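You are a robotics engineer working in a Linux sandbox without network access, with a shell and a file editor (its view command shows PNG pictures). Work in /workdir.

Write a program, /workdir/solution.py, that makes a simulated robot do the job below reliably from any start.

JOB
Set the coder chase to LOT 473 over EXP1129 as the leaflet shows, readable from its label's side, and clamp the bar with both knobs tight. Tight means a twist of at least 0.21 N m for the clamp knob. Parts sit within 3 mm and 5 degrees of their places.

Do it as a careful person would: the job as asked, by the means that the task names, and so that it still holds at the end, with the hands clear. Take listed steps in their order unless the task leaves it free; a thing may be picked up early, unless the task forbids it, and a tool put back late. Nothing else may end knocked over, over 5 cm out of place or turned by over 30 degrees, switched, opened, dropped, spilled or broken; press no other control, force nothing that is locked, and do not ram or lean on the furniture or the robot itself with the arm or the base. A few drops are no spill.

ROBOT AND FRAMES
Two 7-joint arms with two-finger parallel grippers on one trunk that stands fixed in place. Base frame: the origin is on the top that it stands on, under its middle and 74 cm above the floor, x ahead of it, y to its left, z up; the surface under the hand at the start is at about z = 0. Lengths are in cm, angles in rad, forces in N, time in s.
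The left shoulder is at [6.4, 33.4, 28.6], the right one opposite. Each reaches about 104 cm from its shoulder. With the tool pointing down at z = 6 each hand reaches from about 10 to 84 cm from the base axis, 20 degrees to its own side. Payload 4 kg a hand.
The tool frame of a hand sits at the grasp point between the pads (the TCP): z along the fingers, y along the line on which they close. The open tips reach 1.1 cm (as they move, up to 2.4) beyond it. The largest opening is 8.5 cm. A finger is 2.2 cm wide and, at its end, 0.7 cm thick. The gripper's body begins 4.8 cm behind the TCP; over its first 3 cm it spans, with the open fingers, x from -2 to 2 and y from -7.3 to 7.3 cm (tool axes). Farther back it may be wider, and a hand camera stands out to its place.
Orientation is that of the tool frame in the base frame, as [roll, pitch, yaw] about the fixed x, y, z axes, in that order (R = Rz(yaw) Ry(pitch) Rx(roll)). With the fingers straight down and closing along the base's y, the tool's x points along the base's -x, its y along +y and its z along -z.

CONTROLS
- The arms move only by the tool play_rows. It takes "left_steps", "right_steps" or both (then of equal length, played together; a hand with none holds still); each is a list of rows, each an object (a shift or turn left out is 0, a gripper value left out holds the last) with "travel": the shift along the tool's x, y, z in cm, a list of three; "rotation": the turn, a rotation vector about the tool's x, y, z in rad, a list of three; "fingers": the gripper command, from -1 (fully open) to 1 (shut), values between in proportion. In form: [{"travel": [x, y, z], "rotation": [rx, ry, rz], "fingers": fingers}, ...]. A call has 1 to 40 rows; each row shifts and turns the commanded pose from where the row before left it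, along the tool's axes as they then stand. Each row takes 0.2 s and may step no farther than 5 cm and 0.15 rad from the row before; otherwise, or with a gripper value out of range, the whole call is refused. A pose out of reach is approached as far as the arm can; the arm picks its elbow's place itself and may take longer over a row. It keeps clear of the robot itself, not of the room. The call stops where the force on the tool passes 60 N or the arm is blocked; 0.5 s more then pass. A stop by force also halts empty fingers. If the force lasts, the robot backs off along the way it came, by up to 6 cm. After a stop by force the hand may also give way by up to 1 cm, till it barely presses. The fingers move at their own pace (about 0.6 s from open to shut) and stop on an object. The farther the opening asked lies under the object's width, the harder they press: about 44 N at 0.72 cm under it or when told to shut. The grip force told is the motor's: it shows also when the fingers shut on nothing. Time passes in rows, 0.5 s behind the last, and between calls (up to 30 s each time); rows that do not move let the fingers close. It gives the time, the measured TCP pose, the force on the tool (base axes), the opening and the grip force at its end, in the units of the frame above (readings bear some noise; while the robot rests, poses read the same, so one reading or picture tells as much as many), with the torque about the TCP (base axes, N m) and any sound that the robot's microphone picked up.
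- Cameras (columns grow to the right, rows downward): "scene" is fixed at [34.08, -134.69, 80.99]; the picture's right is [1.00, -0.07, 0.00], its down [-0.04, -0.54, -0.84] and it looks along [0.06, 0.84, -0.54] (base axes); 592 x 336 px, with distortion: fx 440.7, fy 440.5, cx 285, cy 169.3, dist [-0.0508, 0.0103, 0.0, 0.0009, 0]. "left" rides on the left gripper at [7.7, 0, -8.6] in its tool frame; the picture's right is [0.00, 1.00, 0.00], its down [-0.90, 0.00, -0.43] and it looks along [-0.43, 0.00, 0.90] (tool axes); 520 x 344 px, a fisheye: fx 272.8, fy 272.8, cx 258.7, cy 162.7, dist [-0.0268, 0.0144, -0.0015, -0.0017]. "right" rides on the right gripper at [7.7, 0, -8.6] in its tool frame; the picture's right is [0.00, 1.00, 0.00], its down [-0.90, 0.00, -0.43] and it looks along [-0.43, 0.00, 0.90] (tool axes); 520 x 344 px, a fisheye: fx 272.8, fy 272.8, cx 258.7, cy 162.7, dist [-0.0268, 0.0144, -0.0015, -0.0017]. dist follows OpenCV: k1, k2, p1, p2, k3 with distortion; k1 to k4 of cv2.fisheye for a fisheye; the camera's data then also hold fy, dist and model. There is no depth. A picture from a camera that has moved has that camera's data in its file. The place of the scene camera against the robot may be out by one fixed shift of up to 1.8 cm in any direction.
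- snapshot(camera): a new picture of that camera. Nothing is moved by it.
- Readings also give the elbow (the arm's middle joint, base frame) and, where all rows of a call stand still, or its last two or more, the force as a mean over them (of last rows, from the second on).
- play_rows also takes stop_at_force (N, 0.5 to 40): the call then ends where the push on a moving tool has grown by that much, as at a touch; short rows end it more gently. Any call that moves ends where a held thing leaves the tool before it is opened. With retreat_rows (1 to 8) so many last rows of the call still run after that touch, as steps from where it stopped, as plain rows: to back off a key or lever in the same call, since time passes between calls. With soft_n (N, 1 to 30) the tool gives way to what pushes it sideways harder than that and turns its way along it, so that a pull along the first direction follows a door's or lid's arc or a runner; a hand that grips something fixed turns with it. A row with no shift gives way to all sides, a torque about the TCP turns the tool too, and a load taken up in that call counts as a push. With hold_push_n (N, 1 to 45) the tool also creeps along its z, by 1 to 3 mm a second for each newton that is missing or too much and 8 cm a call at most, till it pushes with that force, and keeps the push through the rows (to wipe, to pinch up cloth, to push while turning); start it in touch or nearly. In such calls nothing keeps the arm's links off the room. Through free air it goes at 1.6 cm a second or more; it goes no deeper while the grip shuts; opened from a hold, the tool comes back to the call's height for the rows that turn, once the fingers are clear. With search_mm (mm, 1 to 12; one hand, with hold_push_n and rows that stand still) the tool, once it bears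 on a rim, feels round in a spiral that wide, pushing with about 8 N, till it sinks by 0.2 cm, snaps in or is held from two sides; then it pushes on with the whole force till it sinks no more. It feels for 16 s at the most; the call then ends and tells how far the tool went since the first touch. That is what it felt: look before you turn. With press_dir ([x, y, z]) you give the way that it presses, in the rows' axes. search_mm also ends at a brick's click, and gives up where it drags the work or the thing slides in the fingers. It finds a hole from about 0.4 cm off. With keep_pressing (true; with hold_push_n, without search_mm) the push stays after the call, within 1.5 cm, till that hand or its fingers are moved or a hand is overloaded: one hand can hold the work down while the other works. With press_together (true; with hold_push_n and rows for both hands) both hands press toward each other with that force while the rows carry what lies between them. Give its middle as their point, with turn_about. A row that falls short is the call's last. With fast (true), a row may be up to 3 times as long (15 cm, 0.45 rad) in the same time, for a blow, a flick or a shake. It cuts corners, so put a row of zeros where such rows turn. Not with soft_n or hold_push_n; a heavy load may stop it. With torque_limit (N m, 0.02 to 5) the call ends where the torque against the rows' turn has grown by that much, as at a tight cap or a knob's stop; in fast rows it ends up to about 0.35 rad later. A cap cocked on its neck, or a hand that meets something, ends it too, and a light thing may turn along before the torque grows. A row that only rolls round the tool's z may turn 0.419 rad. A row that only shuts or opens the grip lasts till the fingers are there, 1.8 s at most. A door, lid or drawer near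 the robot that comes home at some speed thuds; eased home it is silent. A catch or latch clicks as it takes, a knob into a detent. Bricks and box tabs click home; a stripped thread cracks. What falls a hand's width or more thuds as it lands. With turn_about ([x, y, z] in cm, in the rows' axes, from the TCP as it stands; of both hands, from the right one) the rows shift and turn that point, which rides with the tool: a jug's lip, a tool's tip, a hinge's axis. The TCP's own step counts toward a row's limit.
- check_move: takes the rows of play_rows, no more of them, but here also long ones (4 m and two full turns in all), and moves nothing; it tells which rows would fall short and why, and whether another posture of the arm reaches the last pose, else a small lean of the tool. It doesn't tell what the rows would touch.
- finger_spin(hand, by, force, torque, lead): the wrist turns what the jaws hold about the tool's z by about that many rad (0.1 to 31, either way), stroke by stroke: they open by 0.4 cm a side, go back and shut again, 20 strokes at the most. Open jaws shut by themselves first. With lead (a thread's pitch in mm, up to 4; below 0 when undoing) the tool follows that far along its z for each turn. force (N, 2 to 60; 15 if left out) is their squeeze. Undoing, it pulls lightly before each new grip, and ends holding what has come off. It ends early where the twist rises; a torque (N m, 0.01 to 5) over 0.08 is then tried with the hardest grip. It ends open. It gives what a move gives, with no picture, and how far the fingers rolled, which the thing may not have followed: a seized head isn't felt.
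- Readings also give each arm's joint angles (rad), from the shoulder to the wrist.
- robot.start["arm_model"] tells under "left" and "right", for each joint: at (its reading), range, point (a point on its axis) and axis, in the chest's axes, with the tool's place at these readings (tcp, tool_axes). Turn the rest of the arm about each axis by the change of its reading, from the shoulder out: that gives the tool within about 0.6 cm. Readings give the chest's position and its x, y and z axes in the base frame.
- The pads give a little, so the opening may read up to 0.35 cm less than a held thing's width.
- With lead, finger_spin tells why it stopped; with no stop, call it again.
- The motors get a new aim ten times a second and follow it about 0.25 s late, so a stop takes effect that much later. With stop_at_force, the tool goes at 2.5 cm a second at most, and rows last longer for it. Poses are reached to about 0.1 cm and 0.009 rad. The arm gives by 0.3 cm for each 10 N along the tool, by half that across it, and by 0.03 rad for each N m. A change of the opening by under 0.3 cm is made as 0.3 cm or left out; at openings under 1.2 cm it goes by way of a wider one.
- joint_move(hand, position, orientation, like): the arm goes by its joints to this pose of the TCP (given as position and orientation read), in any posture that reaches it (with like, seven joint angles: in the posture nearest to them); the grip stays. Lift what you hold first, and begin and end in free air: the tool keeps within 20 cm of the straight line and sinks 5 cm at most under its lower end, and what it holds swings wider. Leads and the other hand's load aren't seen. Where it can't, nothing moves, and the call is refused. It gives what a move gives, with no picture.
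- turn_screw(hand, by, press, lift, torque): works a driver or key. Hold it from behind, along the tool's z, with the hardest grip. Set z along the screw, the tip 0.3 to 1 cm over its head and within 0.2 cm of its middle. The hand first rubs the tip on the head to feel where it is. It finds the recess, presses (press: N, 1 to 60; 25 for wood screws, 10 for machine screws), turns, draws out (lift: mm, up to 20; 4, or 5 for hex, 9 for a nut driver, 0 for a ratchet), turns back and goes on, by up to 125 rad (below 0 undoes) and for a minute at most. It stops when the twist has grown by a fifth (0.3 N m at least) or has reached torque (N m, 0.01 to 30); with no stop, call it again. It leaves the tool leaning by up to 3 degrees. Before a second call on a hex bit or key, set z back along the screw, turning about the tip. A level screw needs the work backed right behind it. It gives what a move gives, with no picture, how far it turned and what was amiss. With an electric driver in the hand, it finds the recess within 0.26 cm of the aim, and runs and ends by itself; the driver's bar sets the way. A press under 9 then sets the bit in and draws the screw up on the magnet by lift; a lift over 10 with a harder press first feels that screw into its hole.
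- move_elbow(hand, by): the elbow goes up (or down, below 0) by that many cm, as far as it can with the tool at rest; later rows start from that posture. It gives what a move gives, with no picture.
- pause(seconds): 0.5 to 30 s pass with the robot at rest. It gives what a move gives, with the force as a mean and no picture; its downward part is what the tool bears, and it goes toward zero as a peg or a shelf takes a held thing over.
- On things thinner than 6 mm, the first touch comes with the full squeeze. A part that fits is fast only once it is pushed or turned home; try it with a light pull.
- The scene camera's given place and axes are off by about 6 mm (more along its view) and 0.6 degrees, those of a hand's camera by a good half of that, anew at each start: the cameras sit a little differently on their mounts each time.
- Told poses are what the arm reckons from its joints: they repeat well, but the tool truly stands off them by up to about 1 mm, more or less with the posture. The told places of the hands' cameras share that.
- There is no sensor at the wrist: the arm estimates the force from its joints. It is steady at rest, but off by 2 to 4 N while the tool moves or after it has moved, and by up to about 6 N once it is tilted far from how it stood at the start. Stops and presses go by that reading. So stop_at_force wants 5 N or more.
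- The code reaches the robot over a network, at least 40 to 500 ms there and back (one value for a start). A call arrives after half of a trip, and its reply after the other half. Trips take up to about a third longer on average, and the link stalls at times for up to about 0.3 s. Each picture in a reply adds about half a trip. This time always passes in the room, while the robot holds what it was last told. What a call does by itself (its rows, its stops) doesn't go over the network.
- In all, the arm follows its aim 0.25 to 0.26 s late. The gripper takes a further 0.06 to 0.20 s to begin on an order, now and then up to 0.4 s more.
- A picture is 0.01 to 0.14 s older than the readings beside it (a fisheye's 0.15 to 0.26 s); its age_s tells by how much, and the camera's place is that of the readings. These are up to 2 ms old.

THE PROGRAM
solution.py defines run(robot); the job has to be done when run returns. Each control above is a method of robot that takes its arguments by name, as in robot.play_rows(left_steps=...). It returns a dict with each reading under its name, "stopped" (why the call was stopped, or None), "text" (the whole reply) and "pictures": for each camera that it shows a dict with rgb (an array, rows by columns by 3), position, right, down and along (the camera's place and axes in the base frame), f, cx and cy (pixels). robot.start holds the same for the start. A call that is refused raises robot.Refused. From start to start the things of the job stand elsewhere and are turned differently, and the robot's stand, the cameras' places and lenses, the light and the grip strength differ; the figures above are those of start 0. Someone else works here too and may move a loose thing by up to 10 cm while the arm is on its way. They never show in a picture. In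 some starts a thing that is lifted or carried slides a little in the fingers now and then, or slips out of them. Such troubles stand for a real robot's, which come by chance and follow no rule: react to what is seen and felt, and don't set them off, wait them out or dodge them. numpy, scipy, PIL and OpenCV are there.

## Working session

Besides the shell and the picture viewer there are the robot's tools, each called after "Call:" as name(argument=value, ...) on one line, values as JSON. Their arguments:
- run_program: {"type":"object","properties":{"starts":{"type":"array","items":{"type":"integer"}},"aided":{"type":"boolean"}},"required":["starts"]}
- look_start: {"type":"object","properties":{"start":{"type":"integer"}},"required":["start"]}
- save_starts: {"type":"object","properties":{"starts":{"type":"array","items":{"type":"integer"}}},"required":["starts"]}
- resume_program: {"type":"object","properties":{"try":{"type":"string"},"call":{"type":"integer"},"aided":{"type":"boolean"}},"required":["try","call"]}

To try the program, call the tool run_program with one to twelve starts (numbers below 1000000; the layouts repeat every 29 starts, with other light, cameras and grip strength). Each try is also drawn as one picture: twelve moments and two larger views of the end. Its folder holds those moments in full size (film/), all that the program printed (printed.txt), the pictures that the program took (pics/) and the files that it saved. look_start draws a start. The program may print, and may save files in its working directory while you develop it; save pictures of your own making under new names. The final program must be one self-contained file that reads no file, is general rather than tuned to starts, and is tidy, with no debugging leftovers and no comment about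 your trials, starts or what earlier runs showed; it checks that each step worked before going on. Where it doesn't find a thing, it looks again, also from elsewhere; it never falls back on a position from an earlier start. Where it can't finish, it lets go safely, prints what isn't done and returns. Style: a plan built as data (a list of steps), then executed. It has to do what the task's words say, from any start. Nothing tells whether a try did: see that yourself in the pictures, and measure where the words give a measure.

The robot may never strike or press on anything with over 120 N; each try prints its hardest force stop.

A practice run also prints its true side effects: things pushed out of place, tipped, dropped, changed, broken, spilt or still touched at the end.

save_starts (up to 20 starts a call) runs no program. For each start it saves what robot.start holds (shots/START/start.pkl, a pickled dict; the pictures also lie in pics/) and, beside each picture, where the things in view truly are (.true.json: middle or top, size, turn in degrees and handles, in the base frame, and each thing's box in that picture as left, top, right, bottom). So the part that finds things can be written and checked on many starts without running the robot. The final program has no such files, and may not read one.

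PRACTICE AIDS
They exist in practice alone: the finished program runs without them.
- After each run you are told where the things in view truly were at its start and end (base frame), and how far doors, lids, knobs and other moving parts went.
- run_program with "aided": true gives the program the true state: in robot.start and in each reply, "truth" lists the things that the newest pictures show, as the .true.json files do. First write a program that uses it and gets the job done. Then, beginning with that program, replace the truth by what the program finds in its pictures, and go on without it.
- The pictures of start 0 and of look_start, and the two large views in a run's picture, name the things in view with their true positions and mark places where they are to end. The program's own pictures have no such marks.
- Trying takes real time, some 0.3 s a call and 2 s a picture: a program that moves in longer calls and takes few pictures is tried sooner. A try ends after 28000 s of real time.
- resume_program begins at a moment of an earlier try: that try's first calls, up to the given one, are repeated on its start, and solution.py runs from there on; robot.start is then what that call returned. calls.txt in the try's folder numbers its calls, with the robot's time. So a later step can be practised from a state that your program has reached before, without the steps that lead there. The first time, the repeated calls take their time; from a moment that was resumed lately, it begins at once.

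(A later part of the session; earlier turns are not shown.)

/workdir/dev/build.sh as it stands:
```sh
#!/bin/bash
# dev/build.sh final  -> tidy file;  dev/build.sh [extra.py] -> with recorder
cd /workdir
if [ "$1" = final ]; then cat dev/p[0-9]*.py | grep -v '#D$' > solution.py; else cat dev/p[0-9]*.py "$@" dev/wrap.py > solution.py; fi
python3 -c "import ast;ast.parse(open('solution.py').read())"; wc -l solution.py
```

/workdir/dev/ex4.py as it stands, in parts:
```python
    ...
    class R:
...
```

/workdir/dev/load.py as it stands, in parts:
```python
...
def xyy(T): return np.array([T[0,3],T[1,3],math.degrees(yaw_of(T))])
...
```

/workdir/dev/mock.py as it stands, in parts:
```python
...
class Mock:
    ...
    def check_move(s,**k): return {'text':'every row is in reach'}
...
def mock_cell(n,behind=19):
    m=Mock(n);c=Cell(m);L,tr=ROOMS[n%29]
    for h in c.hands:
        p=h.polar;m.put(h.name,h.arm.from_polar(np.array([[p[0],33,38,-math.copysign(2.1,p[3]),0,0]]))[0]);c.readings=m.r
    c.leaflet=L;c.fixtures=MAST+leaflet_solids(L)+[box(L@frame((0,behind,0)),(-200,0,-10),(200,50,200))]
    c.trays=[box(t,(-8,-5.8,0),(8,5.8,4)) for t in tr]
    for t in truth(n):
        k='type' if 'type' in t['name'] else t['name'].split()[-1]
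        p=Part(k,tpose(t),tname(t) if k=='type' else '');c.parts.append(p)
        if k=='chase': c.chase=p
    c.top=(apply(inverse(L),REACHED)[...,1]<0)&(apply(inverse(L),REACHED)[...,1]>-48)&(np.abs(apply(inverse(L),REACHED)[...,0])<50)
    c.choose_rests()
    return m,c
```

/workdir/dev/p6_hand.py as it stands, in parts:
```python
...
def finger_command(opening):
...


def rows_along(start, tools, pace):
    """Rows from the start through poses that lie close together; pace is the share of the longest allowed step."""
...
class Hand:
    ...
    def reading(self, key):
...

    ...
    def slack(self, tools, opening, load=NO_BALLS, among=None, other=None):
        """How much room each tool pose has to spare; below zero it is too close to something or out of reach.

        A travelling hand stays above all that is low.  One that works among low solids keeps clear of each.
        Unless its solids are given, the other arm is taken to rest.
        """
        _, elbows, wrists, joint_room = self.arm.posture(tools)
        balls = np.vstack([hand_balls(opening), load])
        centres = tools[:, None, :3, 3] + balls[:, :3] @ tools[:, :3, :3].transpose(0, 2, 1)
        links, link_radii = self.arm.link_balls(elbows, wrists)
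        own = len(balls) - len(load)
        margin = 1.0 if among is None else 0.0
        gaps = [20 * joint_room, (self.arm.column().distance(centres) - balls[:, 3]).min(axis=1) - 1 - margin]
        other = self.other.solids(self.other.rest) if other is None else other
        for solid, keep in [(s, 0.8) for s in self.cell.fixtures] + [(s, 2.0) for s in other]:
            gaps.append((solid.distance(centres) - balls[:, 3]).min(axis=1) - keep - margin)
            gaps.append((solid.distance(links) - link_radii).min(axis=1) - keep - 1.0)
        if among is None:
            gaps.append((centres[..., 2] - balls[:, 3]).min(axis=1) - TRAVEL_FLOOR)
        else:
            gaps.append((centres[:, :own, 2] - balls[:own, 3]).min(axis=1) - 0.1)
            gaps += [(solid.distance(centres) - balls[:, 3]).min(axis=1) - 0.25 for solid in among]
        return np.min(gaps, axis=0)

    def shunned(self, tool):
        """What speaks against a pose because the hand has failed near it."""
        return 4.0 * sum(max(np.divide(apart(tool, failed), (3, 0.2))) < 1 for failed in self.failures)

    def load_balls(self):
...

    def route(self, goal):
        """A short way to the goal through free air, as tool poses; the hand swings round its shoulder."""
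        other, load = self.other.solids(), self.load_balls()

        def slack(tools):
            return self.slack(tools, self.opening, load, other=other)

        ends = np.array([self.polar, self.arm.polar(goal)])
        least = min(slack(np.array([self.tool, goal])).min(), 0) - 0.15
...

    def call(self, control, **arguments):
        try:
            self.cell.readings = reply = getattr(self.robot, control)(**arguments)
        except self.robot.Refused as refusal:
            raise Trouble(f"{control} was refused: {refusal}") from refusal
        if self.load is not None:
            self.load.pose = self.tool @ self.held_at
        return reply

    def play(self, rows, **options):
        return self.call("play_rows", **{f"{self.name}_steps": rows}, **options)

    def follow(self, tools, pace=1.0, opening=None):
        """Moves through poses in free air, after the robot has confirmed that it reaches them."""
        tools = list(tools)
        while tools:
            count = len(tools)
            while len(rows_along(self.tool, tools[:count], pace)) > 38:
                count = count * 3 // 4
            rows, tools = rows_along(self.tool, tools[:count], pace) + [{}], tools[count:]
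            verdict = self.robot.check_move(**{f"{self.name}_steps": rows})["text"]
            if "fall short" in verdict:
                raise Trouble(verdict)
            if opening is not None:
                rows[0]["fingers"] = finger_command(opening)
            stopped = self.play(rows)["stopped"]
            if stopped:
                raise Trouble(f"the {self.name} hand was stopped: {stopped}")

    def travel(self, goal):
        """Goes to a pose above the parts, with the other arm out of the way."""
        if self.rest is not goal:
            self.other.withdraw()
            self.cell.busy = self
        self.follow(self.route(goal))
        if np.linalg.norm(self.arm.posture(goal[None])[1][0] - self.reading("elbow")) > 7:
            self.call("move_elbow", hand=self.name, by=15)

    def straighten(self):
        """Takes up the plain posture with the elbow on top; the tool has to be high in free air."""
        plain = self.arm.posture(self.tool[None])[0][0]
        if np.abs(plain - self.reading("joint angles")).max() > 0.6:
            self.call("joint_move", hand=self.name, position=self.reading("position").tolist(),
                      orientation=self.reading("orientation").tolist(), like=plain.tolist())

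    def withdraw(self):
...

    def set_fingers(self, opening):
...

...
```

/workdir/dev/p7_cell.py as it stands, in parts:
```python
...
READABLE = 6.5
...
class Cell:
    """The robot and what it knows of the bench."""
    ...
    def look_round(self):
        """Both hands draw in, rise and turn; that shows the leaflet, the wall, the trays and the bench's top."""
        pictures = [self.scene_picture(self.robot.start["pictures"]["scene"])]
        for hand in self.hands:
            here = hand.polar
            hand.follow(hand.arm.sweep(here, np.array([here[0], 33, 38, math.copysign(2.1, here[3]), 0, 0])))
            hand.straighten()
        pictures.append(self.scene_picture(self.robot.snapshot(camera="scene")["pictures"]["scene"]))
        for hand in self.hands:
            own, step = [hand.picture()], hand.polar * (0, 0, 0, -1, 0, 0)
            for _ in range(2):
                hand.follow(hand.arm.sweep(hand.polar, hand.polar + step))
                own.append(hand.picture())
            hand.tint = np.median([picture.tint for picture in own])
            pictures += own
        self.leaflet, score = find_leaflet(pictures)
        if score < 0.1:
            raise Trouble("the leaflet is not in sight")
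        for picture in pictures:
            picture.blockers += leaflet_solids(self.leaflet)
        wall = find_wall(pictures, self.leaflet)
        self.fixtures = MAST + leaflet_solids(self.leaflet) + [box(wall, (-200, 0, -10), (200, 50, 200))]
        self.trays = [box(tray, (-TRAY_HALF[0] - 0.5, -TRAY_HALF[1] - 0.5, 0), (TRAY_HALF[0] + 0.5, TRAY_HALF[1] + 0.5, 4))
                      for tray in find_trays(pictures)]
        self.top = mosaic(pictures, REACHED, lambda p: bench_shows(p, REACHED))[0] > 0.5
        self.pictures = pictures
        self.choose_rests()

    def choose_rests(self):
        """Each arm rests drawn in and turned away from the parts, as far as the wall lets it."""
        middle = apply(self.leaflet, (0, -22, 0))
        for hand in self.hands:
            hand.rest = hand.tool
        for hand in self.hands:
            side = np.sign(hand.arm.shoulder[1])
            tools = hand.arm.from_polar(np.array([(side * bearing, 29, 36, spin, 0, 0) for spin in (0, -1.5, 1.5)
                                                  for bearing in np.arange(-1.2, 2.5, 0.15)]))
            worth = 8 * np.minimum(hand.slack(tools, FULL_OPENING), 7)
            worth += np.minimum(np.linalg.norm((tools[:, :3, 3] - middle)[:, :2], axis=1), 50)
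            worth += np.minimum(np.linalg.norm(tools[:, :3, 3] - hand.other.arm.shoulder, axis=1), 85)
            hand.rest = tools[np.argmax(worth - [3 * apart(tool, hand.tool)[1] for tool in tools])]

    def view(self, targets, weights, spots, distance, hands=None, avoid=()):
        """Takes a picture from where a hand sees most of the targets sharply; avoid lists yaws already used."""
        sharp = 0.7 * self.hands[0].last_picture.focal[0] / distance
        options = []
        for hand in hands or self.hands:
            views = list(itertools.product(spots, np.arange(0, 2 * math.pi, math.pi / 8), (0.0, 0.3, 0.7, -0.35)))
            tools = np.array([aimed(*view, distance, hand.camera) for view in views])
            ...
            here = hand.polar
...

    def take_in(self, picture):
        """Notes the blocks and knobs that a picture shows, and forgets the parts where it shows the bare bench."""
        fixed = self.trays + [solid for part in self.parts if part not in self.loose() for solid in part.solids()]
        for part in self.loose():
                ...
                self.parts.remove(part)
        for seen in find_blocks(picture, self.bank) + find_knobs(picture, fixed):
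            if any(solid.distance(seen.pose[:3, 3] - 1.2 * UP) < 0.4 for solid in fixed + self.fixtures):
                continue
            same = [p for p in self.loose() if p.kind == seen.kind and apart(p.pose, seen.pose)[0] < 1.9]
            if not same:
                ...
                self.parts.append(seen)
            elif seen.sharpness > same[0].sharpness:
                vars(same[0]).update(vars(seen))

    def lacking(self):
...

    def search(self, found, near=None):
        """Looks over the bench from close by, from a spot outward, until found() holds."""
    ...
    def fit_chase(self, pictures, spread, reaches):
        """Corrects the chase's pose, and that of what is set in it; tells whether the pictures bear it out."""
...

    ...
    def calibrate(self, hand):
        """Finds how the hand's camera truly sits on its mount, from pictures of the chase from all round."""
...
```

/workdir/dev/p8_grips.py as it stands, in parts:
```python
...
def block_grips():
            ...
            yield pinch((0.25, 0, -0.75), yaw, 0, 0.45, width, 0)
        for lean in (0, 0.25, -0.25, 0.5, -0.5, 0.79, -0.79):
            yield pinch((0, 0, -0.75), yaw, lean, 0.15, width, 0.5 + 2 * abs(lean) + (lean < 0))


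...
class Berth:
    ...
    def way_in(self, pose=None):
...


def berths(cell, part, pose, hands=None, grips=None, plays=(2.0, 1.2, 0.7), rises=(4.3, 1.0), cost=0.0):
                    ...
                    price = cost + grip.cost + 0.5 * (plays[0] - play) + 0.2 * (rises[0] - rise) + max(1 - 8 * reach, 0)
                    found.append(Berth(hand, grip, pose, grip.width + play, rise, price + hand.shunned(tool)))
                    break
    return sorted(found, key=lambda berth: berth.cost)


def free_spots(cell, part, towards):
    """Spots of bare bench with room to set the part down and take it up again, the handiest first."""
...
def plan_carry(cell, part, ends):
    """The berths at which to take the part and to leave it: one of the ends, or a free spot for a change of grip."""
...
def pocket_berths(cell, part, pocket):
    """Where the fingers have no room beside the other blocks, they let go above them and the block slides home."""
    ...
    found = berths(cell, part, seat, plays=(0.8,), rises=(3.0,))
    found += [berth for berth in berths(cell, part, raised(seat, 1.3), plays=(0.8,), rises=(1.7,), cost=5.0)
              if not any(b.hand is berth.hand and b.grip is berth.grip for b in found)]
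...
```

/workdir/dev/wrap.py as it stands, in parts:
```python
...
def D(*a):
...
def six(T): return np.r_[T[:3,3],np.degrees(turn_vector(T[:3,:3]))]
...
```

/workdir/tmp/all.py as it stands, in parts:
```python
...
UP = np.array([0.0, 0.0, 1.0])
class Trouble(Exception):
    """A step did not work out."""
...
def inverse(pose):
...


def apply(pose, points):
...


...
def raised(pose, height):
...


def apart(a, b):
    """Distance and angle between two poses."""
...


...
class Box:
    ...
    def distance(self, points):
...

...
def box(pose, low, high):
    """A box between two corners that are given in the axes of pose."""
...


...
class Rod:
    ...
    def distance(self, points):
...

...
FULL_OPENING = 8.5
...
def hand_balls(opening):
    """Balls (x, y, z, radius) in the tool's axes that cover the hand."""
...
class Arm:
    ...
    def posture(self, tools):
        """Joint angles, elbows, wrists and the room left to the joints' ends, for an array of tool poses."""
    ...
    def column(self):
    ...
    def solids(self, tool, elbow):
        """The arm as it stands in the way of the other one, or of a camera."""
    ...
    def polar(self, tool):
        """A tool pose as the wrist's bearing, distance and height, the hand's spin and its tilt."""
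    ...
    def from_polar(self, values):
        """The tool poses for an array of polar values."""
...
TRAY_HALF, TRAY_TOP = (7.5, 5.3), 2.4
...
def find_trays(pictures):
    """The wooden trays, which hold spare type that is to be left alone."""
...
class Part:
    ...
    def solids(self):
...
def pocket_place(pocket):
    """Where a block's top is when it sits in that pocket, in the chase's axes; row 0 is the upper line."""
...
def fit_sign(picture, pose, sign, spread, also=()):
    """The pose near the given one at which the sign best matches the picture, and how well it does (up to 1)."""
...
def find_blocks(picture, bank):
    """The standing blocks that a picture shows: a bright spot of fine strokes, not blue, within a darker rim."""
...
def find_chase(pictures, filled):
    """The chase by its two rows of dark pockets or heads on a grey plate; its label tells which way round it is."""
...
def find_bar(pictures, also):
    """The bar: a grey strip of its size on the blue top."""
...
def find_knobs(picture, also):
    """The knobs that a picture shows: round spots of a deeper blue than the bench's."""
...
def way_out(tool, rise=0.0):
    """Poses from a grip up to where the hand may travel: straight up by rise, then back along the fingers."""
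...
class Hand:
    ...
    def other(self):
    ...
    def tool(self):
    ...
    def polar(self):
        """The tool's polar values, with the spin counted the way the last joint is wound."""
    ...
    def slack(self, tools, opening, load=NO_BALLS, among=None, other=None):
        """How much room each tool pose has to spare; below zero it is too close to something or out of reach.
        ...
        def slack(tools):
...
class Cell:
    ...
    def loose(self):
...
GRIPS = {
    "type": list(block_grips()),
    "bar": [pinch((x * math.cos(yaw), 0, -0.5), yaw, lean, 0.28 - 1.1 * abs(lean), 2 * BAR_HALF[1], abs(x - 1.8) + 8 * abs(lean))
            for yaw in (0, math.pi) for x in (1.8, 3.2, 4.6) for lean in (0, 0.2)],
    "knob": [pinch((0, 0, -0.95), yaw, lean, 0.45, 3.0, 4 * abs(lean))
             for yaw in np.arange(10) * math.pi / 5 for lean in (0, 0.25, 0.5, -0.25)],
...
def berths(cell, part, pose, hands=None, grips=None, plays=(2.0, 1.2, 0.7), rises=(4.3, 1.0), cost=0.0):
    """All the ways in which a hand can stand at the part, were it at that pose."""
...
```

```bash
cd /workdir; cat tmp/o1 tmp/o2
```

```text
0 L: !!no free way for the left hand O: !!no free way for the left hand T: !!no free way for the left hand 4:lL0 7:lL0 3:ls0> !!no free way for the left hand E: !!no free way for the left hand X:lL0 P: !!no free way for the left hand 1:lL0 1: !!no free way for the left hand 2: !!no hand has room to take the type 2 9: !!no free way for the left hand 53s rows 45s
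1 L:lL0 O:rs14>rL0 T:rL29>rL0 4:rL0 7:lL0 3:lL0 E:ls45>lL0 X:rL0 P:rL0 1:lL0 1:ls14>lL0 2:rL45>rL0 9: !!no hand has room to take the type 9 20s rows 229s
2 L: !!no free way for the left hand O: !!no free way for the left hand T: !!no free way for the left hand 4:lL0 7: !!no free way for the left hand 3:lL14> !!no free way for the left hand E: !!no free way for the left hand X:ls14>lL0 P: !!no free way for the left hand 1:lL0 1: !!no free way for the left hand 2: !!no free way for the left hand 9: !!no free way for the left hand 70s rows 40s
3 L: !!no free way for the left hand O:lL0 T: !!no free way for the left hand 4:lL14 7: !!no free way for the left hand 3: !!no free way for the left hand E: !!no free way for the left hand X:lL0 P: !!no free way for the left hand 1:lL0 1: !!no free way for the left hand 2: !!no free way for the left hand 9: !!no free way for the left hand 63s rows 54s
4 L: !!no free way for the left hand O:lL0 T: !!no free way for the left hand 4:lL45>lL0 7: !!no free way for the left hand 3: !!no free way for the left hand E: !!no free way for the left hand X:lL0 P: !!no free way for the left hand 1:lL0 1: !!no free way for the left hand 2: !!no free way for the left hand 9:lL14> !!no free way for the left hand 66s rows 53s
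5 L: !!no free way for the left hand O:lL0 T: !!no free way for the left hand 4:lL0 7: !!no free way for the left hand 3:ls45>lL0 E: !!no free way for the left hand X:lL0>lL0 P: !!no free way for the left hand 1:lL0 1: !!no free way for the left hand 2:lL0> !!no free way for the left hand 9: !!no hand has room to take the type 9 66s rows 82s
6 L:lL0 O:lL0 T:lL0 4: !!no free way for the left hand 7: !!no free way for the left hand 3:lL14> !!no free way for the left hand E: !!no free way for the left hand X:lL0 P: !!no hand has room to take the type P 1:lL0 1: !!no free way for the left hand 2: !!no free way for the left hand 9: !!no free way for the left hand 53s rows 61s
7 L: !!no free way for the left hand O: !!no free way for the left hand T: !!no free way for the left hand 4:lL0 7: !!no free way for the left hand 3: !!no free way for the left hand E: !!no free way for the left hand X:lL0 P: !!no free way for the left hand 1:lL0 1: !!no free way for the left hand 2: !!no free way for the left hand 9: !!no free way for the left hand 65s rows 47s
8 L: !!no free way for the left hand O:lL29>lL0 T: !!no free way for the left hand 4:lL0 7: !!no free way for the left hand 3: !!no free way for the left hand E: !!no free way for the left hand X:lL0 P:lL0 1:lL0 1:lL0 2: !!no free way for the left hand 9: !!no free way for the left hand 50s rows 69s
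9 L:ls45>lL0 O:rL45>rL0 T:rL45>rL0 4:rL0 7:rL0 3:lL0 E:ls0 X:lL0 P:lL0 1:lL29>lL0 1:lL0 2:rL0 9:lL0 19s rows 221s
10 L: !!no free way for the left hand O:lL0>lL14 T: !!no free way for the left hand 4:lL0 7: !!no free way for the left hand 3:ls0>lL0 E: !!no free way for the left hand X:lL0 P: !!no free way for the left hand 1: !!no hand has room to take the type 1 1: !!no free way for the left hand 2:lL0 9: !!no free way for the left hand 57s rows 85s
15 L: !!no free way for the left hand O:lL0 T:lL0 4:lL0 7: !!no free way for the left hand 3: !!no free way for the left hand E: !!no free way for the left hand X:lL0 P: !!no free way for the left hand 1:lL0 1: !!no free way for the left hand 2:lL45> !!no free way for the left hand 9: !!no free way for the left hand 58s rows 81s
16 L:rL14>rL0 O: !!no free way for the right hand T:rL0 4: !!no free way for the right hand 7:rL0 3: !!no free way for the right hand E: !!no free way for the right hand X: !!no free way for the right hand P:rL0 1: !!no free way for the right hand 1:rL0 2: !!no free way for the right hand 9:rs45>rL0 63s rows 96s
17 L: !!no free way for the left hand O:ls45>lL0 T: !!no free way for the left hand 4: !!no free way for the left hand 7: !!no free way for the left hand 3: !!no free way for the left hand E: !!no free way for the left hand X:lL0 P: !!no free way for the left hand 1:ls14>lL0 1: !!no free way for the left hand 2:ls29> !!no free way for the left hand 9: !!no free way for the left hand 77s rows 53s
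18 L:rL45>rL0 O: !!no free way for the right hand T:rL0 4: !!no free way for the right hand 7: !!no free way for the right hand 3: !!no free way for the right hand E:rL0 X: !!no free way for the right hand P:rL0 1: !!no free way for the right hand 1:rL0 2: !!no free way for the right hand 9:rs29> !!no free way for the right hand 74s rows 75s
19 L: !!no free way for the left hand O:lL0 T: !!no free way for the left hand 4:lL0 7: !!no free way for the left hand 3:ls14>lL0 E: !!no free way for the left hand X:lL0 P: !!no free way for the left hand 1:lL29>lL0 1: !!no free way for the left hand 2:lL14>lL0 9: !!no free way for the left hand 54s rows 92s
20 L: !!no free way for the left hand O:lL0 T: !!no free way for the left hand 4:lL0 7: !!no free way for the left hand 3: !!no free way for the left hand E: !!no free way for the left hand X:lL0 P: !!no free way for the left hand 1:lL0 1: !!no free way for the left hand 2:lL14> !!no free way for the left hand 9: !!no free way for the left hand 62s rows 49s
21 L: !!no free way for the right hand O: !!no free way for the right hand T: !!no free way for the right hand 4: !!no free way for the right hand 7: !!no free way for the right hand 3:rL0 E: !!no free way for the right hand X: !!no free way for the right hand P:rL0 1: !!no free way for the right hand 1: !!no free way for the right hand 2:rL29>rL0 9:rL0 60s rows 63s
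22 L: !!no free way for the left hand O:lL0 T: !!no free way for the left hand 4:lL0 7: !!no free way for the left hand 3: !!no free way for the left hand E: !!no free way for the left hand X:ls0>lL0 P: !!no free way for the left hand 1:lL0 1: !!no free way for the left hand 2:lL45> !!no free way for the left hand 9: !!no free way for the left hand 63s rows 77s
23 L: !!no free way for the left hand O:lL0 T: !!no free way for the left hand 4:lL0 7:lL0 3:lL0 E: !!no free way for the left hand X:lL0 P: !!no free way for the left hand 1:lL0 1:lL0 2:lL14>lL0 9:lL0> !!no free way for the left hand 42s rows 101s
24 L:rs14^ O: !!no hand has room to set the type O T: !!no hand has room to set the type T 4:rs14 7:rL0 3:rs45>rL0 E:lL0 X:rL0 P:lL0 1:lL0 1:rL0 2:lL0 9:lL0 11s rows 163s
```

```bash
cd /workdir; kill -- -$(cat /tmp/bash_jobs.1000/bdd034ee235b/pid); python3 - <<'E'
p='/workdir/dev/p7_cell.py';s=open(p).read()
a=s.index("    def choose_rests");b=s.index("    def view(")
s=s[:a]+'''    def choose_rests(self):
        """Each arm rests high, drawn in and swung away from the parts as far as the wall lets it."""
        middle = apply(self.leaflet, (0, -22, 0))
        for hand in self.hands:
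            hand.rest = hand.tool
        for hand in self.hands:
            way, options = middle - hand.arm.shoulder, []
            for side in (-1, 1):
                swings = side * np.arange(0, 2.2, 0.1)
                tools = hand.arm.from_polar(np.array([(math.atan2(way[1], way[0]) + swing, 29, 48, 0, 0, 0)
                                                      for swing in swings]))
                room = np.minimum.accumulate(hand.slack(tools, FULL_OPENING, other=[]))
                clear = np.linalg.norm((tools[:, :3, 3] - hand.other.arm.shoulder)[:, :2], axis=1)
                options += zip(20 * np.minimum(room, 2) + np.minimum(clear, 88) - 5 * np.abs(swings), tools)
            hand.rest = max(options, key=lambda option: option[0])[1]

'''+s[b:]
s=s.replace('''        for hand in self.hands:
            hand.rest = hand.tool
''','')
open(p,'w').write(s)
E
cat > tmp/m3.py <<'E'
exec(open('/workdir/dev/mock.py').read())
for n in range(29):
    m,c=mock_cell(n)
    print(n,[(h.arm.polar(h.rest)[0].round(1).item(),round(h.slack(h.rest[None],8.5)[0].item(),1)) for h in c.hands],end='  ')
E
python3 tmp/m3.py; (timeout 500 python3 tmp/m.py $(seq 0 14) > tmp/o1 2>&1 &  timeout 500 python3 tmp/m.py $(seq 15 28) > tmp/o2 2>&1; wait; echo; cat tmp/o1 tmp/o2 | sed 's/:[lr]L0 / /g; s/no hand has room to//g')
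```

```text
0 [(-0.6, 4.0), (-0.8, 4.0)]  1 [(0.7, 4.0), (-0.7, 4.0)]  2 [(-0.5, 3.4), (-0.7, 4.0)]  3 [(-0.4, 3.5), (-0.7, 4.0)]  4 [(-0.5, 2.6), (-0.8, 4.0)]  5 [(-0.4, 2.7), (-0.7, 4.0)]  6 [(-0.4, 3.2), (-0.7, 4.0)]  7 [(-0.5, 4.0), (-0.8, 4.0)]  8 [(-0.5, 2.7), (-0.7, 4.0)]  9 [(0.7, 4.0), (-0.7, 4.0)]  10 [(-0.5, 4.0), (-0.8, 4.0)]  11 [(-0.5, 3.0), (-0.7, 4.0)]  12 [(0.7, 4.0), (-0.7, 4.0)]  13 [(-0.8, 4.0), (-0.8, 4.0)]  14 [(-0.4, 3.2), (-0.8, 4.0)]  15 [(-0.4, 4.0), (-0.7, 4.0)]  16 [(0.7, 4.0), (0.6, 2.9)]  17 [(-0.4, 2.2), (-0.7, 4.0)]  18 [(0.7, 4.0), (0.7, 3.8)]  19 [(-0.5, 4.0), (-0.7, 4.0)]  20 [(-0.5, 3.1), (-0.8, 4.0)]  21 [(0.8, 4.0), (0.8, 2.8)]  22 [(-0.5, 2.8), (-0.7, 4.0)]  23 [(-0.6, 3.7), (-0.7, 4.0)]  24 [(0.8, 4.0), (-0.7, 4.0)]  25 [(-0.6, 3.8), (-0.8, 4.0)]  26 [(-0.6, 4.0), (-0.7, 4.0)]  27 [(-0.4, 2.5), (-0.7, 4.0)]  28 [(0.8, 4.0), (0.7, 3.2)]  
0 L O T 4 7 3:ls0>rL0 E X P 1 1 2: !! take the type 2 9 11s rows 134s
1 L O:rs14>rL0 T:rL29>rL0 4 7 3 E:ls45>lL0 X P 1 1:ls14>lL0 2:rL45>rL0 9: !! take the type 9 20s rows 208s
2 L O T 4 7 3:lL14>rL0 E X:ls14>lL0 P 1 1 2 9 10s rows 144s
3 L O T:rL14 4:ls0 7 3 E X P 1 1 2 9 8s rows 144s
4 L O T:rs0>rL0 4:lL45>lL0 7 3:rL14 E X P 1 1 2 9:lL14>rL0 14s rows 152s
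5 L:rs0>lL0 O T:rL14 4 7 3:ls45>lL0 E:rL0>lL0 X:lL0>lL0 P:rL0>rL14 1 1 2:rL0>rL0 9: !! take the type 9 28s rows 181s
6 L O T 4:rs14 7 3:lL14>rL0 E X P: !! take the type P 1 1 2 9 11s rows 159s
7 L:rL14 O T 4 7 3:lL45>rL0 E X P 1 1 2 9 11s rows 163s
8 L O:rL29>rL0 T 4 7 3 E X P 1 1 2 9 11s rows 140s
9 L:ls45>lL0 O:rL45>rL0 T:rL45>rL0 4 7 3 E:ls0 X P 1:lL29>lL0 1 2 9 20s rows 191s
10 L O:lL0>lL14 T 4 7:rL0>lL0 3:ls0>lL0 E X P 1: !! take the type 1 1 2 9:rL0>lL0 15s rows 243s
11 L:ls14 O T 4 7 3: !! take the type 3 E X P 1 1 2:ls0>lL0 9 11s rows 175s
12 L O:rs45>rL0 T 4:rL14 7 3 E X: !! take the type X P: !! take the type P 1:rs29>rL0 1 2 9 15s rows 161s
13 L:lL14 O T 4 7 3:lL29>lL0 E: !! take the type E X:lL45>lL0 P:rL14 1 1:rL14 2:ls45>lL0 9 15s rows 176s
14 L O T 4:lL14 7 3 E:rL14 X P:rL0>lL0 1 1:rL0>lL0 2:lL14^ 9:lL45^ 10s rows 193s
15 L O T 4 7 3 E X P 1 1 2:lL45>rL0 9 10s rows 171s
16 L:rL14>rL0 O T 4 7 3 E X P 1:lL0>rL14 1 2:lL0>rL0 9:rs45>rL0 17s rows 212s
17 L O:ls45>lL0 T 4 7 3 E X P 1 1 2:ls29>rL0 9:rs0>rL0 13s rows 165s
18 L:rL45>rL0 O:lL0>rL0 T 4:ls14 7:rL0>lL14 3 E X:lL14 P 1:lL14 1 2 9:rs29>lL0 19s rows 248s
19 L O T 4 7 3:rs14>rL0 E X P 1:lL29>lL0 1 2:lL14>lL0 9 14s rows 165s
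20 L O T 4 7 3 E X P 1 1 2:lL14>rL0 9 10s rows 125s
21 L O T 4 7 3 E: !!no free way for the left hand X: !!no free way for the left hand P 1 1:rL14 2:rL29>rL0 9 21s rows 181s
22 L O T 4 7 3 E X:ls0>lL0 P 1 1:rL14 2:ls45>rL0 9 13s rows 184s
23 L O T 4 7 3 E X P 1 1 2:lL14>lL0 9:lL0>rL14 14s rows 184s
24 L:rs14^ O: !! set the type O T: !! set the type T 4:rs14 7 3:rs45>rL0 E X P 1 1 2 9 11s rows 146s
25 L O T 4 7 3 E X P 1 1 2:ls0>lL0 9 10s rows 179s
26 L O T 4 7 3:lL0>rL14 E X:lL14 P 1 1 2 9 11s rows 180s
27 L O T 4 7 3 E X P 1:ls45>lL0 1 2 9 12s rows 184s
Traceback (most recent call last):
  File "/workdir/tmp/m.py", line 9, in <module>
    part=[p for p in c.loose() if p.sign==sg][0];s=sg+':'
         ~~~~~~~~~~~~~~~~~~~~~~~~~~~~~~~~~~~~^^^
IndexError: list index out of range
```

```bash
cd /workdir; cat > tmp/m3.py <<'E'
exec(open('/workdir/dev/mock.py').read())
def why(c,h,part,tools,op):
    _,el,wr,jr=h.arm.posture(tools);b=hand_balls(op);C=tools[:,None,:3,3]+b[:,:3]@tools[:,:3,:3].transpose(0,2,1)
    names=['mastrod','masthead','mastfoot','mastbox','sheet','lbase','prop','wall'];G={'joint':20*jr.min(),'col':(h.arm.column().distance(C)-b[:,3]).min()-1}
    for nm,s in zip(names,c.fixtures): d=(s.distance(C)-b[:,3]).min(0);G[nm+str(d.argmin())]=d.min()-.8
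    for i,s in enumerate(h.other.solids(h.other.rest)): G['other%d'%i]=(s.distance(C)-b[:,3]).min()-2
    for s in c.trays: d=(s.distance(C)-b[:,3]).min(0);G['tray%d'%d.argmin()]=min(G.get('tray%d'%d.argmin(),9),d.min()-.25)
    for p in c.parts:
        if p is not part: d=np.min([(s.distance(C)-b[:,3]).min(0) for s in p.solids()],0);G[p.kind+p.sign+'/%d'%d.argmin()]=d.min()-.25
    return G
for n,sg in ((0,'2'),(1,'9'),(5,'9'),(6,'P'),(10,'1'),(11,'3'),(12,'X'),(12,'P'),(13,'E')):
    m,c=mock_cell(n)
    for part in [p for p in c.loose() if p.sign==sg]:
        if berths(c,part,part.pose): continue
        print('==',n,sg,xyy(part.pose),'in leaflet',xyy(inverse(c.leaflet)@part.pose));R=[]
        for h in c.hands:
            for g in GRIPS['type']:
                G=why(c,h,part,way_out(part.pose@g.tool,1.0),g.width+.7);k=sorted(G,key=G.get)[:2]
                R.append((round(G[k[0]],1),h.name[0],g.width,round(math.degrees(math.acos(min(1,-g.tool[2,2])))),k[0],k[1],round(G[k[1]],1)))
        for r in sorted(R,reverse=True)[:3]: print('   ',*r)
E
python3 tmp/m3.py
```

```text
== 0 2 [  22.8    0.3 -155. ] in leaflet [ -27.55  -11.26 -112.4 ]
    -0.3 r 2.8 29 tray4 type4/16 1.3
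    -0.3 r 2.8 29 tray10 sheet25 1.1
    -0.3 r 2.0 29 tray14 type4/6 1.3
== 1 9 [  1.3 -24.5  96. ] in leaflet [  23.61  -39.31 -166.83]
    1.4 l 2.8 29 other0 mastrod28 1.6
    0.8 l 2.0 45 other0 other1 1.1
    0.8 l 2.0 45 other0 joint 3.2
== 5 9 [ 43.5 -40.1  91. ] in leaflet [ 14.81 -23.71 141.2 ]
    -0.8 r 2.8 45 tray4 chase/19 -0.2
    -0.8 r 2.8 45 tray10 chase/9 -0.2
    -0.8 l 2.8 45 tray4 chase/19 -0.2
== 6 P [ 60.6 -39.8   4. ] in leaflet [ 31.54 -12.44  52.64]
    -0.5 r 2.8 0 tray4 joint 0.1
    -0.5 r 2.8 0 tray10 type7/8 5.7
    -0.7 r 2.8 14 tray10 type7/8 5.6
== 10 1 [ 22.4   0.  -30. ] in leaflet [-21.78 -13.49  14.08]
    -1.1 r 2.0 45 tray2 sheet30 -0.5
    -1.1 l 2.0 45 tray2 sheet30 -0.5
    -1.2 r 2.0 29 tray2 other5 1.1
== 11 3 [ 13.7 -17.4 111. ] in leaflet [-19.94 -31.5  154.56]
    -0.6 l 2.0 14 tray4 other2 -0.4
    -0.6 l 2.0 0 tray4 other1 4.2
    -0.6 l 2.0 0 tray10 other2 1.0
== 12 X [ 20.5  16.8 129. ] in leaflet [ -21.11  -23.2  -142.87]
    -0.5 r 2.0 29 tray4 chase/18 -0.2
    -0.5 r 2.0 29 tray10 chase/8 -0.2
    -0.5 l 2.0 29 tray4 joint -0.4
== 12 P [ 24.7 -36.8 -12. ] in leaflet [ 32.6  -20.75  76.13]
    -1.3 r 2.0 29 tray12 joint 0.1
    -1.4 r 2.0 45 tray12 joint 3.5
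    -1.5 r 2.8 14 tray4 joint 2.1
== 13 E [ 34.6 -41.5 -13. ] in leaflet [  8.48 -26.95  31.5 ]
    -0.0 l 2.8 29 tray14 other2 0.3
    -0.0 l 2.8 29 tray0 other2 0.3
    -0.2 r 2.0 45 tray4 joint 0.3
```

```bash
cd /workdir; python3 - <<'E'
p='/workdir/dev/p7_cell.py';s=open(p).read()
a=s.index("        self.trays = [box(tray");b=s.index("        self.top = mosaic")
s=s[:a]+'''        half = np.array([*TRAY_HALF, 0]) + 0.4
        self.trays = [box(tray, -half, (*half[:2], TRAY_TOP)) for tray in find_trays(pictures)]
'''+s[b:]
s=s.replace('''            if any(solid.distance(seen.pose[:3, 3] - 1.2 * UP) < 0.4 for solid in fixed + self.fixtures):
                continue
''','''            foot = seen.pose[:3, 3] * (1, 1, 0.6)
            if any(tray.distance(foot) < 0 for tray in self.trays):
                seen.sign = "spare"
            elif any(solid.distance(foot) < 0.4 for solid in fixed + self.fixtures):
                continue
''')
open(p,'w').write(s)
p='/workdir/dev/p6_hand.py';s=open(p).read()
s=s.replace("[(s, 0.8) for s in self.cell.fixtures] + [(s, 2.0) for s in other]:","[(s, 0.8) for s in self.cell.fixtures + other[:2]] + [(s, 2.0) for s in other[2:]]:")
open(p,'w').write(s)
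p='/workdir/dev/mock.py';s=open(p).read()
s=s.replace("(-8,-5.8,0),(8,5.8,4)","(-7.9,-5.7,-.4),(7.9,5.7,2.4)")
open(p,'w').write(s)
E
cat >> tmp/m3.py <<'E'
m,c=mock_cell(24)
for sg,col in(('L',0),('O',1),('T',2)):
    part=[p for p in c.loose() if p.sign==sg][0];seat=c.chase.pose@pocket_place((0,col));R=[];print(sg,xyy(seat))
    for h in c.hands:
        for g in GRIPS['type']:
            G=why(c,h,part,way_out(raised(seat,1.3)@g.tool,1.7),g.width+.8);k=sorted(G,key=G.get)[:2]
            R.append((round(G[k[0]],1),h.name[0],g.width,round(math.degrees(math.acos(min(1,-g.tool[2,2])))),k[0],k[1],round(G[k[1]],1)))
    for r in sorted(R,reverse=True)[:4]: print('   ',*r)
    part.pose=seat
E
sed -i "s/s.distance(C)-b\[:,3\]).min()-2/s.distance(C)-b[:,3]).min()-(2 if i>1 else .8)/" tmp/m3.py; python3 tmp/m3.py
```

```text
== 1 9 [  1.3 -24.5  96. ] in leaflet [  23.61  -39.31 -166.83]
    2.0 l 2.0 45 other0 other1 2.3
    2.0 l 2.0 45 other0 joint 3.2
    1.6 l 2.8 29 mastrod28 other0 2.6
L [10.84 -3.95 86.  ]
    0.3 r 2.0 14 chase/6 mastbox17 1.3
    0.3 r 2.0 14 chase/17 mastbox6 1.3
    0.3 l 2.0 14 chase/6 mastbox17 1.3
    0.3 l 2.0 14 chase/17 mastbox6 1.3
O [10.99 -1.71 86.  ]
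    0.0 r 2.0 14 typeL/14 mastbox16 1.2
    0.0 r 2.0 14 typeL/0 mastbox7 1.2
    0.0 l 2.0 14 typeL/14 mastbox16 1.2
    0.0 l 2.0 14 typeL/0 mastbox7 1.2
T [11.15  0.54 86.  ]
    0.0 r 2.0 14 typeO/14 typeL/14 1.2
    0.0 r 2.0 14 typeO/0 typeL/0 1.2
    0.0 l 2.0 14 typeO/14 typeL/14 1.2
    0.0 l 2.0 14 typeO/0 typeL/0 1.2
```

```bash
cd /workdir; python3 - <<'E'
p='/workdir/dev/p8_grips.py';s=open(p).read()
s=s.replace("for lean in (0, 0.25, -0.25, 0.5, -0.5, 0.79, -0.79):","for lean in (0, 0.16, 0.32, 0.48, 0.64, 0.79, -0.16, -0.32, -0.55, -0.79):")
a=s.index("    found += [berth for berth in berths(cell, part, raised");b=s.index("    return sorted(found, key=lambda berth: berth.cost)\n\n\n",a)
s=s[:a]+'''    for short in (1.15, 1.5):
        found += [berth for berth in berths(cell, part, raised(seat, short), plays=(0.8,), rises=(3 - short,), cost=4 * short)
                  if not any(b.hand is berth.hand and b.grip is berth.grip for b in found)]
'''+s[b:]
open(p,'w').write(s)
p='/workdir/dev/p6_hand.py';s=open(p).read()
s=s.replace("gaps.append((solid.distance(links) - link_radii).min(axis=1) - keep - 1.0)","gaps.append((solid.distance(links) - link_radii).min(axis=1) - keep + 0.3)")
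open(p,'w').write(s)
E
sed -i 's/part=\[p for p in c.loose() if p.sign==sg\]\[0\];/part=([p for p in c.loose() if p.sign==sg] or [None])[0]\n        if part is None: continue\n        /' tmp/m.py
(timeout 550 python3 tmp/m.py 0 1 5 6 10 11 12 > tmp/o1 2>&1 &  timeout 550 python3 tmp/m.py 13 14 21 24 28 9 18 > tmp/o2 2>&1; wait; echo; cat tmp/o1 tmp/o2 | sed 's/:[lr]L0 / /g; s/no hand has room to//g')
```

```text
0 L O T 4 7 3:ls0>rL0 E X P 1 1 2 9 16s rows 148s
1 L O:rs18>rL0 T:ls18>lL0 4 7 3 E:ls18 X P 1 1:lL9 2:rL28>rL0 9:lL18>lL0 27s rows 223s
5 L:rs18 O T:rL9 4 7 3:ls37>lL0 E:rL18 X:lL0>lL0 P:rL9 1 1 2:rL18 9:rL9 18s rows 182s
6 L O T 4:ls9 7 3:lL9>rL0 E X P 1 1 2 9 17s rows 162s
10 L O:lL9 T 4 7:rL0>lL0 3:lL0>lL0 E X P 1:lL9 1 2 9:lL9 15s rows 210s
11 L:ls18 O T 4 7 3:ls0>lL0 E X P 1 1 2 9 17s rows 175s
12 L O:rL18 T 4:rL9 7 3 E X P:rL18 1:rs28>rL0 1 2 9 19s rows 185s
13 L:rs18 O T 4 7 3:lL28>lL0 E:ls18^ X:lL28>lL0 P:rL18 1 1:rL18 2:ls37>lL0 9 22s rows 181s
14 L O T 4:lL9 7 3 E:rL9 X P:rL0>lL0 1 1:rL0>lL0 2:lL9^ 9:lL37^ 14s rows 192s
21 L O T 4 7 3 E:lL18>lL0 X P 1 1:rL18 2:rL28>rL0 9 19s rows 173s
24 L:rs9^ O:rs9^ T:rs9^ 4:rs9 7 3:rL37>rL0 E X P 1 1 2 9 16s rows 152s
28 L:rs37>lL0 O T 4 3 E X P 1:lL0>rL18 1 2:lL0>rL18 9:rL9 18s rows 175s
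9 L:ls9 O:rL37>rL0 T:rL45>rL0 4 7 3 E X P 1:lL32>lL0 1 2 9 25s rows 195s
18 L O:lL0>rL0 T 4:lL9 7:rL0>lL9 3 E X:rL9 P 1:lL18 1 2 9:rs37>lL0 21s rows 246s
```

```bash
cd /workdir; python3 - <<'E'
p='/workdir/dev/p7_cell.py';s=open(p).read()
s=s.replace('''        """Notes the blocks and knobs that a picture shows, and forgets the parts where it shows the bare bench."""
''','''        """Notes and returns the blocks and knobs that a picture shows; forgets parts where it shows the bare bench."""
''')
s=s.replace('''        for seen in find_blocks(picture, self.bank) + find_knobs(picture, fixed):
''','''        shown = []
        for seen in find_blocks(picture, self.bank) + find_knobs(picture, fixed):
''')
s=s.replace('''            elif seen.sharpness > same[0].sharpness:
                vars(same[0]).update(vars(seen))
''','''            elif same[0] not in shown and seen.sharpness > min(same[0].sharpness, READABLE):
                vars(same[0]).update(vars(seen))
            shown += same[:1] or [seen]
        return shown
''')
open(p,'w').write(s)
p='/workdir/dev/p6_hand.py';s=open(p).read()
a=s.index("    def call(self");b=s.index("    def straighten")
s=s[:a]+'''    def call(self, control, **arguments):
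        try:
            self.cell.readings = reply = getattr(self.robot, control)(**arguments)
        except self.robot.Refused as refusal:
            raise Trouble(f"{control} was refused: {refusal}") from refusal
        if self.load is not None:
            self.load.pose = self.tool @ self.held_at
        return reply

    def play(self, rows, **options):
        return self.call("play_rows", **{f"{self.name}_steps": rows}, **options)

    def follow(self, tools, pace=1.0, opening=None):
        """Moves through poses in free air, after the robot has confirmed that it reaches them."""
        tools = list(tools)
        while tools:
            count = len(tools)
            while len(rows_along(self.tool, tools[:count], pace)) > 38:
                count = count * 3 // 4
            goal = tools[count - 1]  #D
            rows, tools = rows_along(self.tool, tools[:count], pace) + [{}], tools[count:]
            verdict = self.robot.check_move(**{f"{self.name}_steps": rows})["text"]
            if "fall short" in verdict:
                raise Trouble(verdict)
            if opening is not None:
                rows[0]["fingers"] = finger_command(opening)
            stopped = self.play(rows)["stopped"]
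            if stopped:
                raise Trouble(f"the {self.name} hand was stopped: {stopped}")

    def feel(self, tools, force=8.0):
        """Moves slowly through poses; tells whether it got to the last without touching anything."""
        stopped = self.play(rows_along(self.tool, list(tools), 0.25) + [{}], stop_at_force=force)["stopped"]
        D('feel', six(inverse(tools[-1]) @ self.tool), self.reading("contact_force"))  #D
        return not stopped

    def travel(self, goal, opening=None):
        """Goes to a pose above the parts, with the other arm out of the way."""
        if self.rest is not goal:
            self.other.withdraw()
            self.cell.busy = self
        try:
            self.follow(self.route(goal, max(self.opening, opening or 0)), opening=opening)
        except Trouble:
            self.failures.append(goal)
            raise
        if np.linalg.norm(self.arm.posture(goal[None])[1][0] - self.reading("elbow")) > 7:
            self.call("move_elbow", hand=self.name, by=15)

'''+s[b:]
s=s.replace("def route(self, goal):","def route(self, goal, opening):").replace("return self.slack(tools, self.opening, load, other=other)","return self.slack(tools, opening, load, other=other)")
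s=s.replace('''    def shunned(self, tool):
        """What speaks against a pose because the hand has failed near it."""
        return 4.0 * sum(max(np.divide(apart(tool, failed), (3, 0.2))) < 1 for failed in self.failures)
''','''    def shunned(self, tool):
        """What speaks against a pose because the hand has failed to get to one like it."""
        return 4.0 * sum(max(np.divide(apart(tool, failed), (3, 0.1))) < 1 for failed in self.failures)
''')
open(p,'w').write(s)
p='/workdir/dev/p8_grips.py';s=open(p).read()
s=s.replace("price + hand.shunned(tool)))","price + hand.shunned(way[-1])))")
open(p,'w').write(s)
E
cat > dev/p9_job.py <<'E'
# ---------------------------------------------------------------- handling the parts


def take(cell, part, berth):
    """Looks at the part from above it, grips it where it now is and lifts it."""
    hand, sign = berth.hand, part.sign
    hand.travel(berth.way_in()[0], berth.opening)
    picture = hand.picture()
    if part not in cell.take_in(picture) or part.sign != sign:
        if part in cell.parts and part.sign == sign:
            cell.parts.remove(part)
        raise Trouble(f"the {part.kind} {sign} is not where it was")
    D('take', hand.name, sign, six(inverse(berth.pose) @ part.pose), xyy(part.pose), part.match, berth.grip.width, berth.opening, six(berth.grip.tool))  #D
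    again = berths(cell, part, part.pose, [hand], [berth.grip])
    if not again or max(np.divide(apart(part.pose, berth.pose), (2.5, 0.4))) > 1:
        raise Trouble(f"the {part.kind} {sign} has to be taken in another way")
    way = again[0].way_in()
    hand.follow(way[:6], 0.6, again[0].opening)
    if hand.feel(way[6:]):
        hand.set_fingers(0)
        D('gripped', hand.opening, hand.reading("gripper_force"), six(inverse(way[-1]) @ hand.tool))  #D
        if -0.45 < hand.opening - berth.grip.width < 0.2:
            hand.load, hand.held_at = part, inverse(berth.grip.tool)
            hand.held_at[[0, 2], 3] = (inverse(hand.tool) @ part.pose)[[0, 2], 3]
            hand.picture()  #D
            hand.follow(way[::-1][1:], 0.5)
            return
        hand.set_fingers(again[0].opening)
    hand.follow(way[::-1][1:], 0.5)
    raise Trouble(f"the {part.kind} {sign} was not gripped")


def measure_load(hand, picture):
    """Corrects where the held part sits in the fingers; it can slide and turn between them, but not across."""
    part = hand.load
    expected = picture.tool @ hand.held_at
    across = np.abs(hand.held_at[1, :3])
    spread = np.r_[0.3 - 0.27 * across, 0.01 + 0.1 * across]
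    pose, match = fit_sign(picture, expected, part.sign, spread)
    D('load', six(inverse(expected) @ pose), match)  #D
    pose, match = fit_sign(picture, expected, part.sign, (0.3, 0.3, 0, 0, 0, 0.05))
    D('load', six(inverse(expected) @ pose), match)  #D
    if match < 0.8:
        raise Trouble(f"the {part.kind} {part.sign} does not sit in the fingers as it should")
    hand.held_at = inverse(picture.tool) @ pose


def let_go(hand, berth):
    """Opens the fingers and leaves the way that the berth has room for."""
    part, hand.load = hand.load, None
    hand.set_fingers(berth.opening)
    hand.follow(way_out(hand.tool, berth.rise)[1:], 0.5)
    return part


def set_down(cell, part, berth):
    """Stands the held part on the bench."""
    hand = berth.hand
    hand.travel(berth.way_in()[0])
    picture = hand.picture()
    cell.take_in(picture)
    measure_load(hand, picture)
    way = way_out(berth.pose @ inverse(hand.held_at), berth.rise)[::-1]
    hand.follow(way[:6], 0.6)
    hand.feel(way[6:], 6)
    let_go(hand, berth)
    part.pose = berth.pose


def bring(cell, part, ends_for):
    """Gets the part into a hand with a grip that suits its place, and returns that berth."""
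    for _ in range(4):
        ends = ends_for(part)
        start, end = plan_carry(cell, part, ends)
        if not start.hand.calibrated:
            cell.calibrate(start.hand)
            continue
        take(cell, part, start)
        if end in ends:
            return end
        set_down(cell, part, end)
    raise Trouble(f"the {part.kind} {part.sign} cannot be brought to its place")


def wanted(cell, kind, sign=""):
    """A loose part of that kind; it is looked for if none is known."""
    def known():
        return [part for part in cell.loose() if (part.kind, part.sign) == (kind, sign)]

    if not cell.search(known):
        raise Trouble(f"the {kind} {sign} is not in sight")
    return max(known(), key=lambda part: part.match)


def survey(cell):
    cell.look_round()
    pose, score, blues = find_chase(cell.pictures, [])
    D('chase', xyy(pose), score, blues)  #D
    cell.chase = Part("chase", pose)
    cell.parts.append(cell.chase)
    cell.search(lambda: not cell.lacking())
    pose, score = find_bar(cell.pictures, cell.chase.solids() + cell.trays)
    D('bar', xyy(pose), score, cell.lacking())  #D
    cell.parts.append(Part("bar", pose))


def set_type(cell, sign, pocket):
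    part = wanted(cell, "type", sign)
    berth = bring(cell, part, lambda block: pocket_berths(cell, block, pocket))
    hand = berth.hand
    short = (berth.pose - cell.chase.pose @ pocket_place(pocket))[2, 3]
    hand.travel(berth.way_in()[0])
    for _ in range(3):
        picture = hand.picture()
        before = cell.chase.pose  #D
        measure_load(hand, picture)
        picture.blockers += Part("type", picture.tool @ hand.held_at).solids()
        met = cell.fit_chase([picture], (0.3, 0.3, 0.02, 0.001, 0.001, 0.02), (0.5, 0.25, 0.15))
        D('chase', six(inverse(before) @ cell.chase.pose), np.array(met), short)  #D
        seat = cell.chase.pose @ pocket_place(pocket)
        goal = raised(seat, short) @ inverse(hand.held_at)
        way = way_out(goal, berth.rise)[::-1]
        hand.follow(way[:9], 0.5)
        D('entry', six(inverse(way[8]) @ hand.tool))  #D
        hand.feel(way[9:])
        left = (hand.tool - goal)[2, 3]
        if left < 0.4:
            break
        hand.follow(way[8::-1], 0.5)
    else:
        raise Trouble(f"{sign} does not go into its pocket")
    let_go(hand, berth)
    picture = hand.picture()
    pose, match = fit_sign(picture, seat, sign, (0.03, 0.03, 0.6, 0, 0, 0.03))
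    D('seated', six(inverse(seat) @ pose), match)  #D
    part.pose, part.placed, cell.filled[pocket] = seat, True, part


PLAN = [
    ("find the parts", survey),
    *((f"set {sign} in the upper line", set_type, sign, (0, column)) for column, sign in enumerate("LOT 473") if sign != " "),
    *((f"set {sign} in the lower line", set_type, sign, (1, column)) for column, sign in enumerate("EXP1129")),
]


def run(robot):
    cell = Cell(robot)
    for index, (name, step, *arguments) in enumerate(PLAN):
        D('=====', name, cell.readings["time"])  #D
        for _ in range(3):
            try:
                step(cell, *arguments)
                break
            except Trouble as trouble:
                print(f"{name}: {trouble}")
                D('TROUBLE', trouble)  #D
                if any(hand.load for hand in cell.hands):
                    return
        else:
            return
E
dev/build.sh
```

```text
1573 solution.py
```

Call:
run_program(starts=[20])

```text
start 20: the program ran to its end; ended at 181 s after 121 calls; force stops 0; side effects: cc type2 is still touched; picture: runs/010_start20/film.png
truly, at the start (base frame, cm): coder chase middle [35.7, -26.5, 3.4], turned -45.0 degrees; letter l type block middle [64.1, -39.1, 1.9], turned 148.0 degrees; letter o type block middle [40.3, -2.8, 1.9], turned 43.0 degrees; letter t type block middle [29.4, -39.8, 1.9], turned 175.0 degrees; four type block middle [40.3, -9.8, 1.9], turned 68.0 degrees; seven type block middle [59.5, -36.0, 1.9], turned -161.0 degrees; three type block middle [21.0, 4.4, 1.9], turned 58.0 degrees; letter e type block middle [38.7, -61.5, 1.9], turned -15.0 degrees; letter x type block middle [24.8, -30.4, 1.9], turned 73.0 degrees; letter p type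 block middle [63.6, -50.8, 1.9], turned 96.0 degrees; one type block middle [29.6, 1.1, 1.9], turned -28.0 degrees; one type block middle [51.8, -25.4, 1.9], turned 65.0 degrees; two type block middle [17.2, -20.7, 1.9], turned -109.0 degrees; nine type block middle [64.3, -27.0, 1.9], turned -56.0 degrees; clamp bar middle [37.8, -16.0, 0.5], turned 135.0 degrees; clamp knob middle [33.4, -3.4, 1.0], turned -85.0 degrees
truly, at the end (base frame, cm): coder chase middle [35.7, -26.5, 3.4], turned -45.0 degrees; letter l type block middle [32.8, -19.9, 2.3], turned -45.0 degrees; letter o type block middle [34.4, -21.5, 2.3], turned -45.0 degrees; letter t type block middle [36.1, -23.1, 10.3], turned -46.0 degrees; four type block middle [40.3, -9.8, 1.9], turned 68.0 degrees; seven type block middle [59.5, -36.0, 1.9], turned -161.0 degrees; three type block middle [21.0, 4.4, 1.9], turned 58.0 degrees; letter e type block middle [38.7, -61.5, 1.9], turned -15.0 degrees; letter x type block middle [24.8, -30.4, 1.9], turned 73.0 degrees; letter p type block middle [63.6, -50.8, 1.9], turned 96.0 degrees; one type block middle [29.6, 1.1, 1.9], turned -28.0 degrees; one type block middle [51.8, -25.4, 1.9], turned 65.0 degrees; two type block middle [17.2, -20.7, 1.9], turned -109.0 degrees; nine type block middle [64.3, -27.0, 1.9], turned -56.0 degrees; clamp bar middle [37.8, -16.0, 0.5], turned 135.0 degrees; clamp knob middle [33.4, -3.4, 1.0], turned -85.0 degrees
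set T in the upper line: T does not go into its pocket
```

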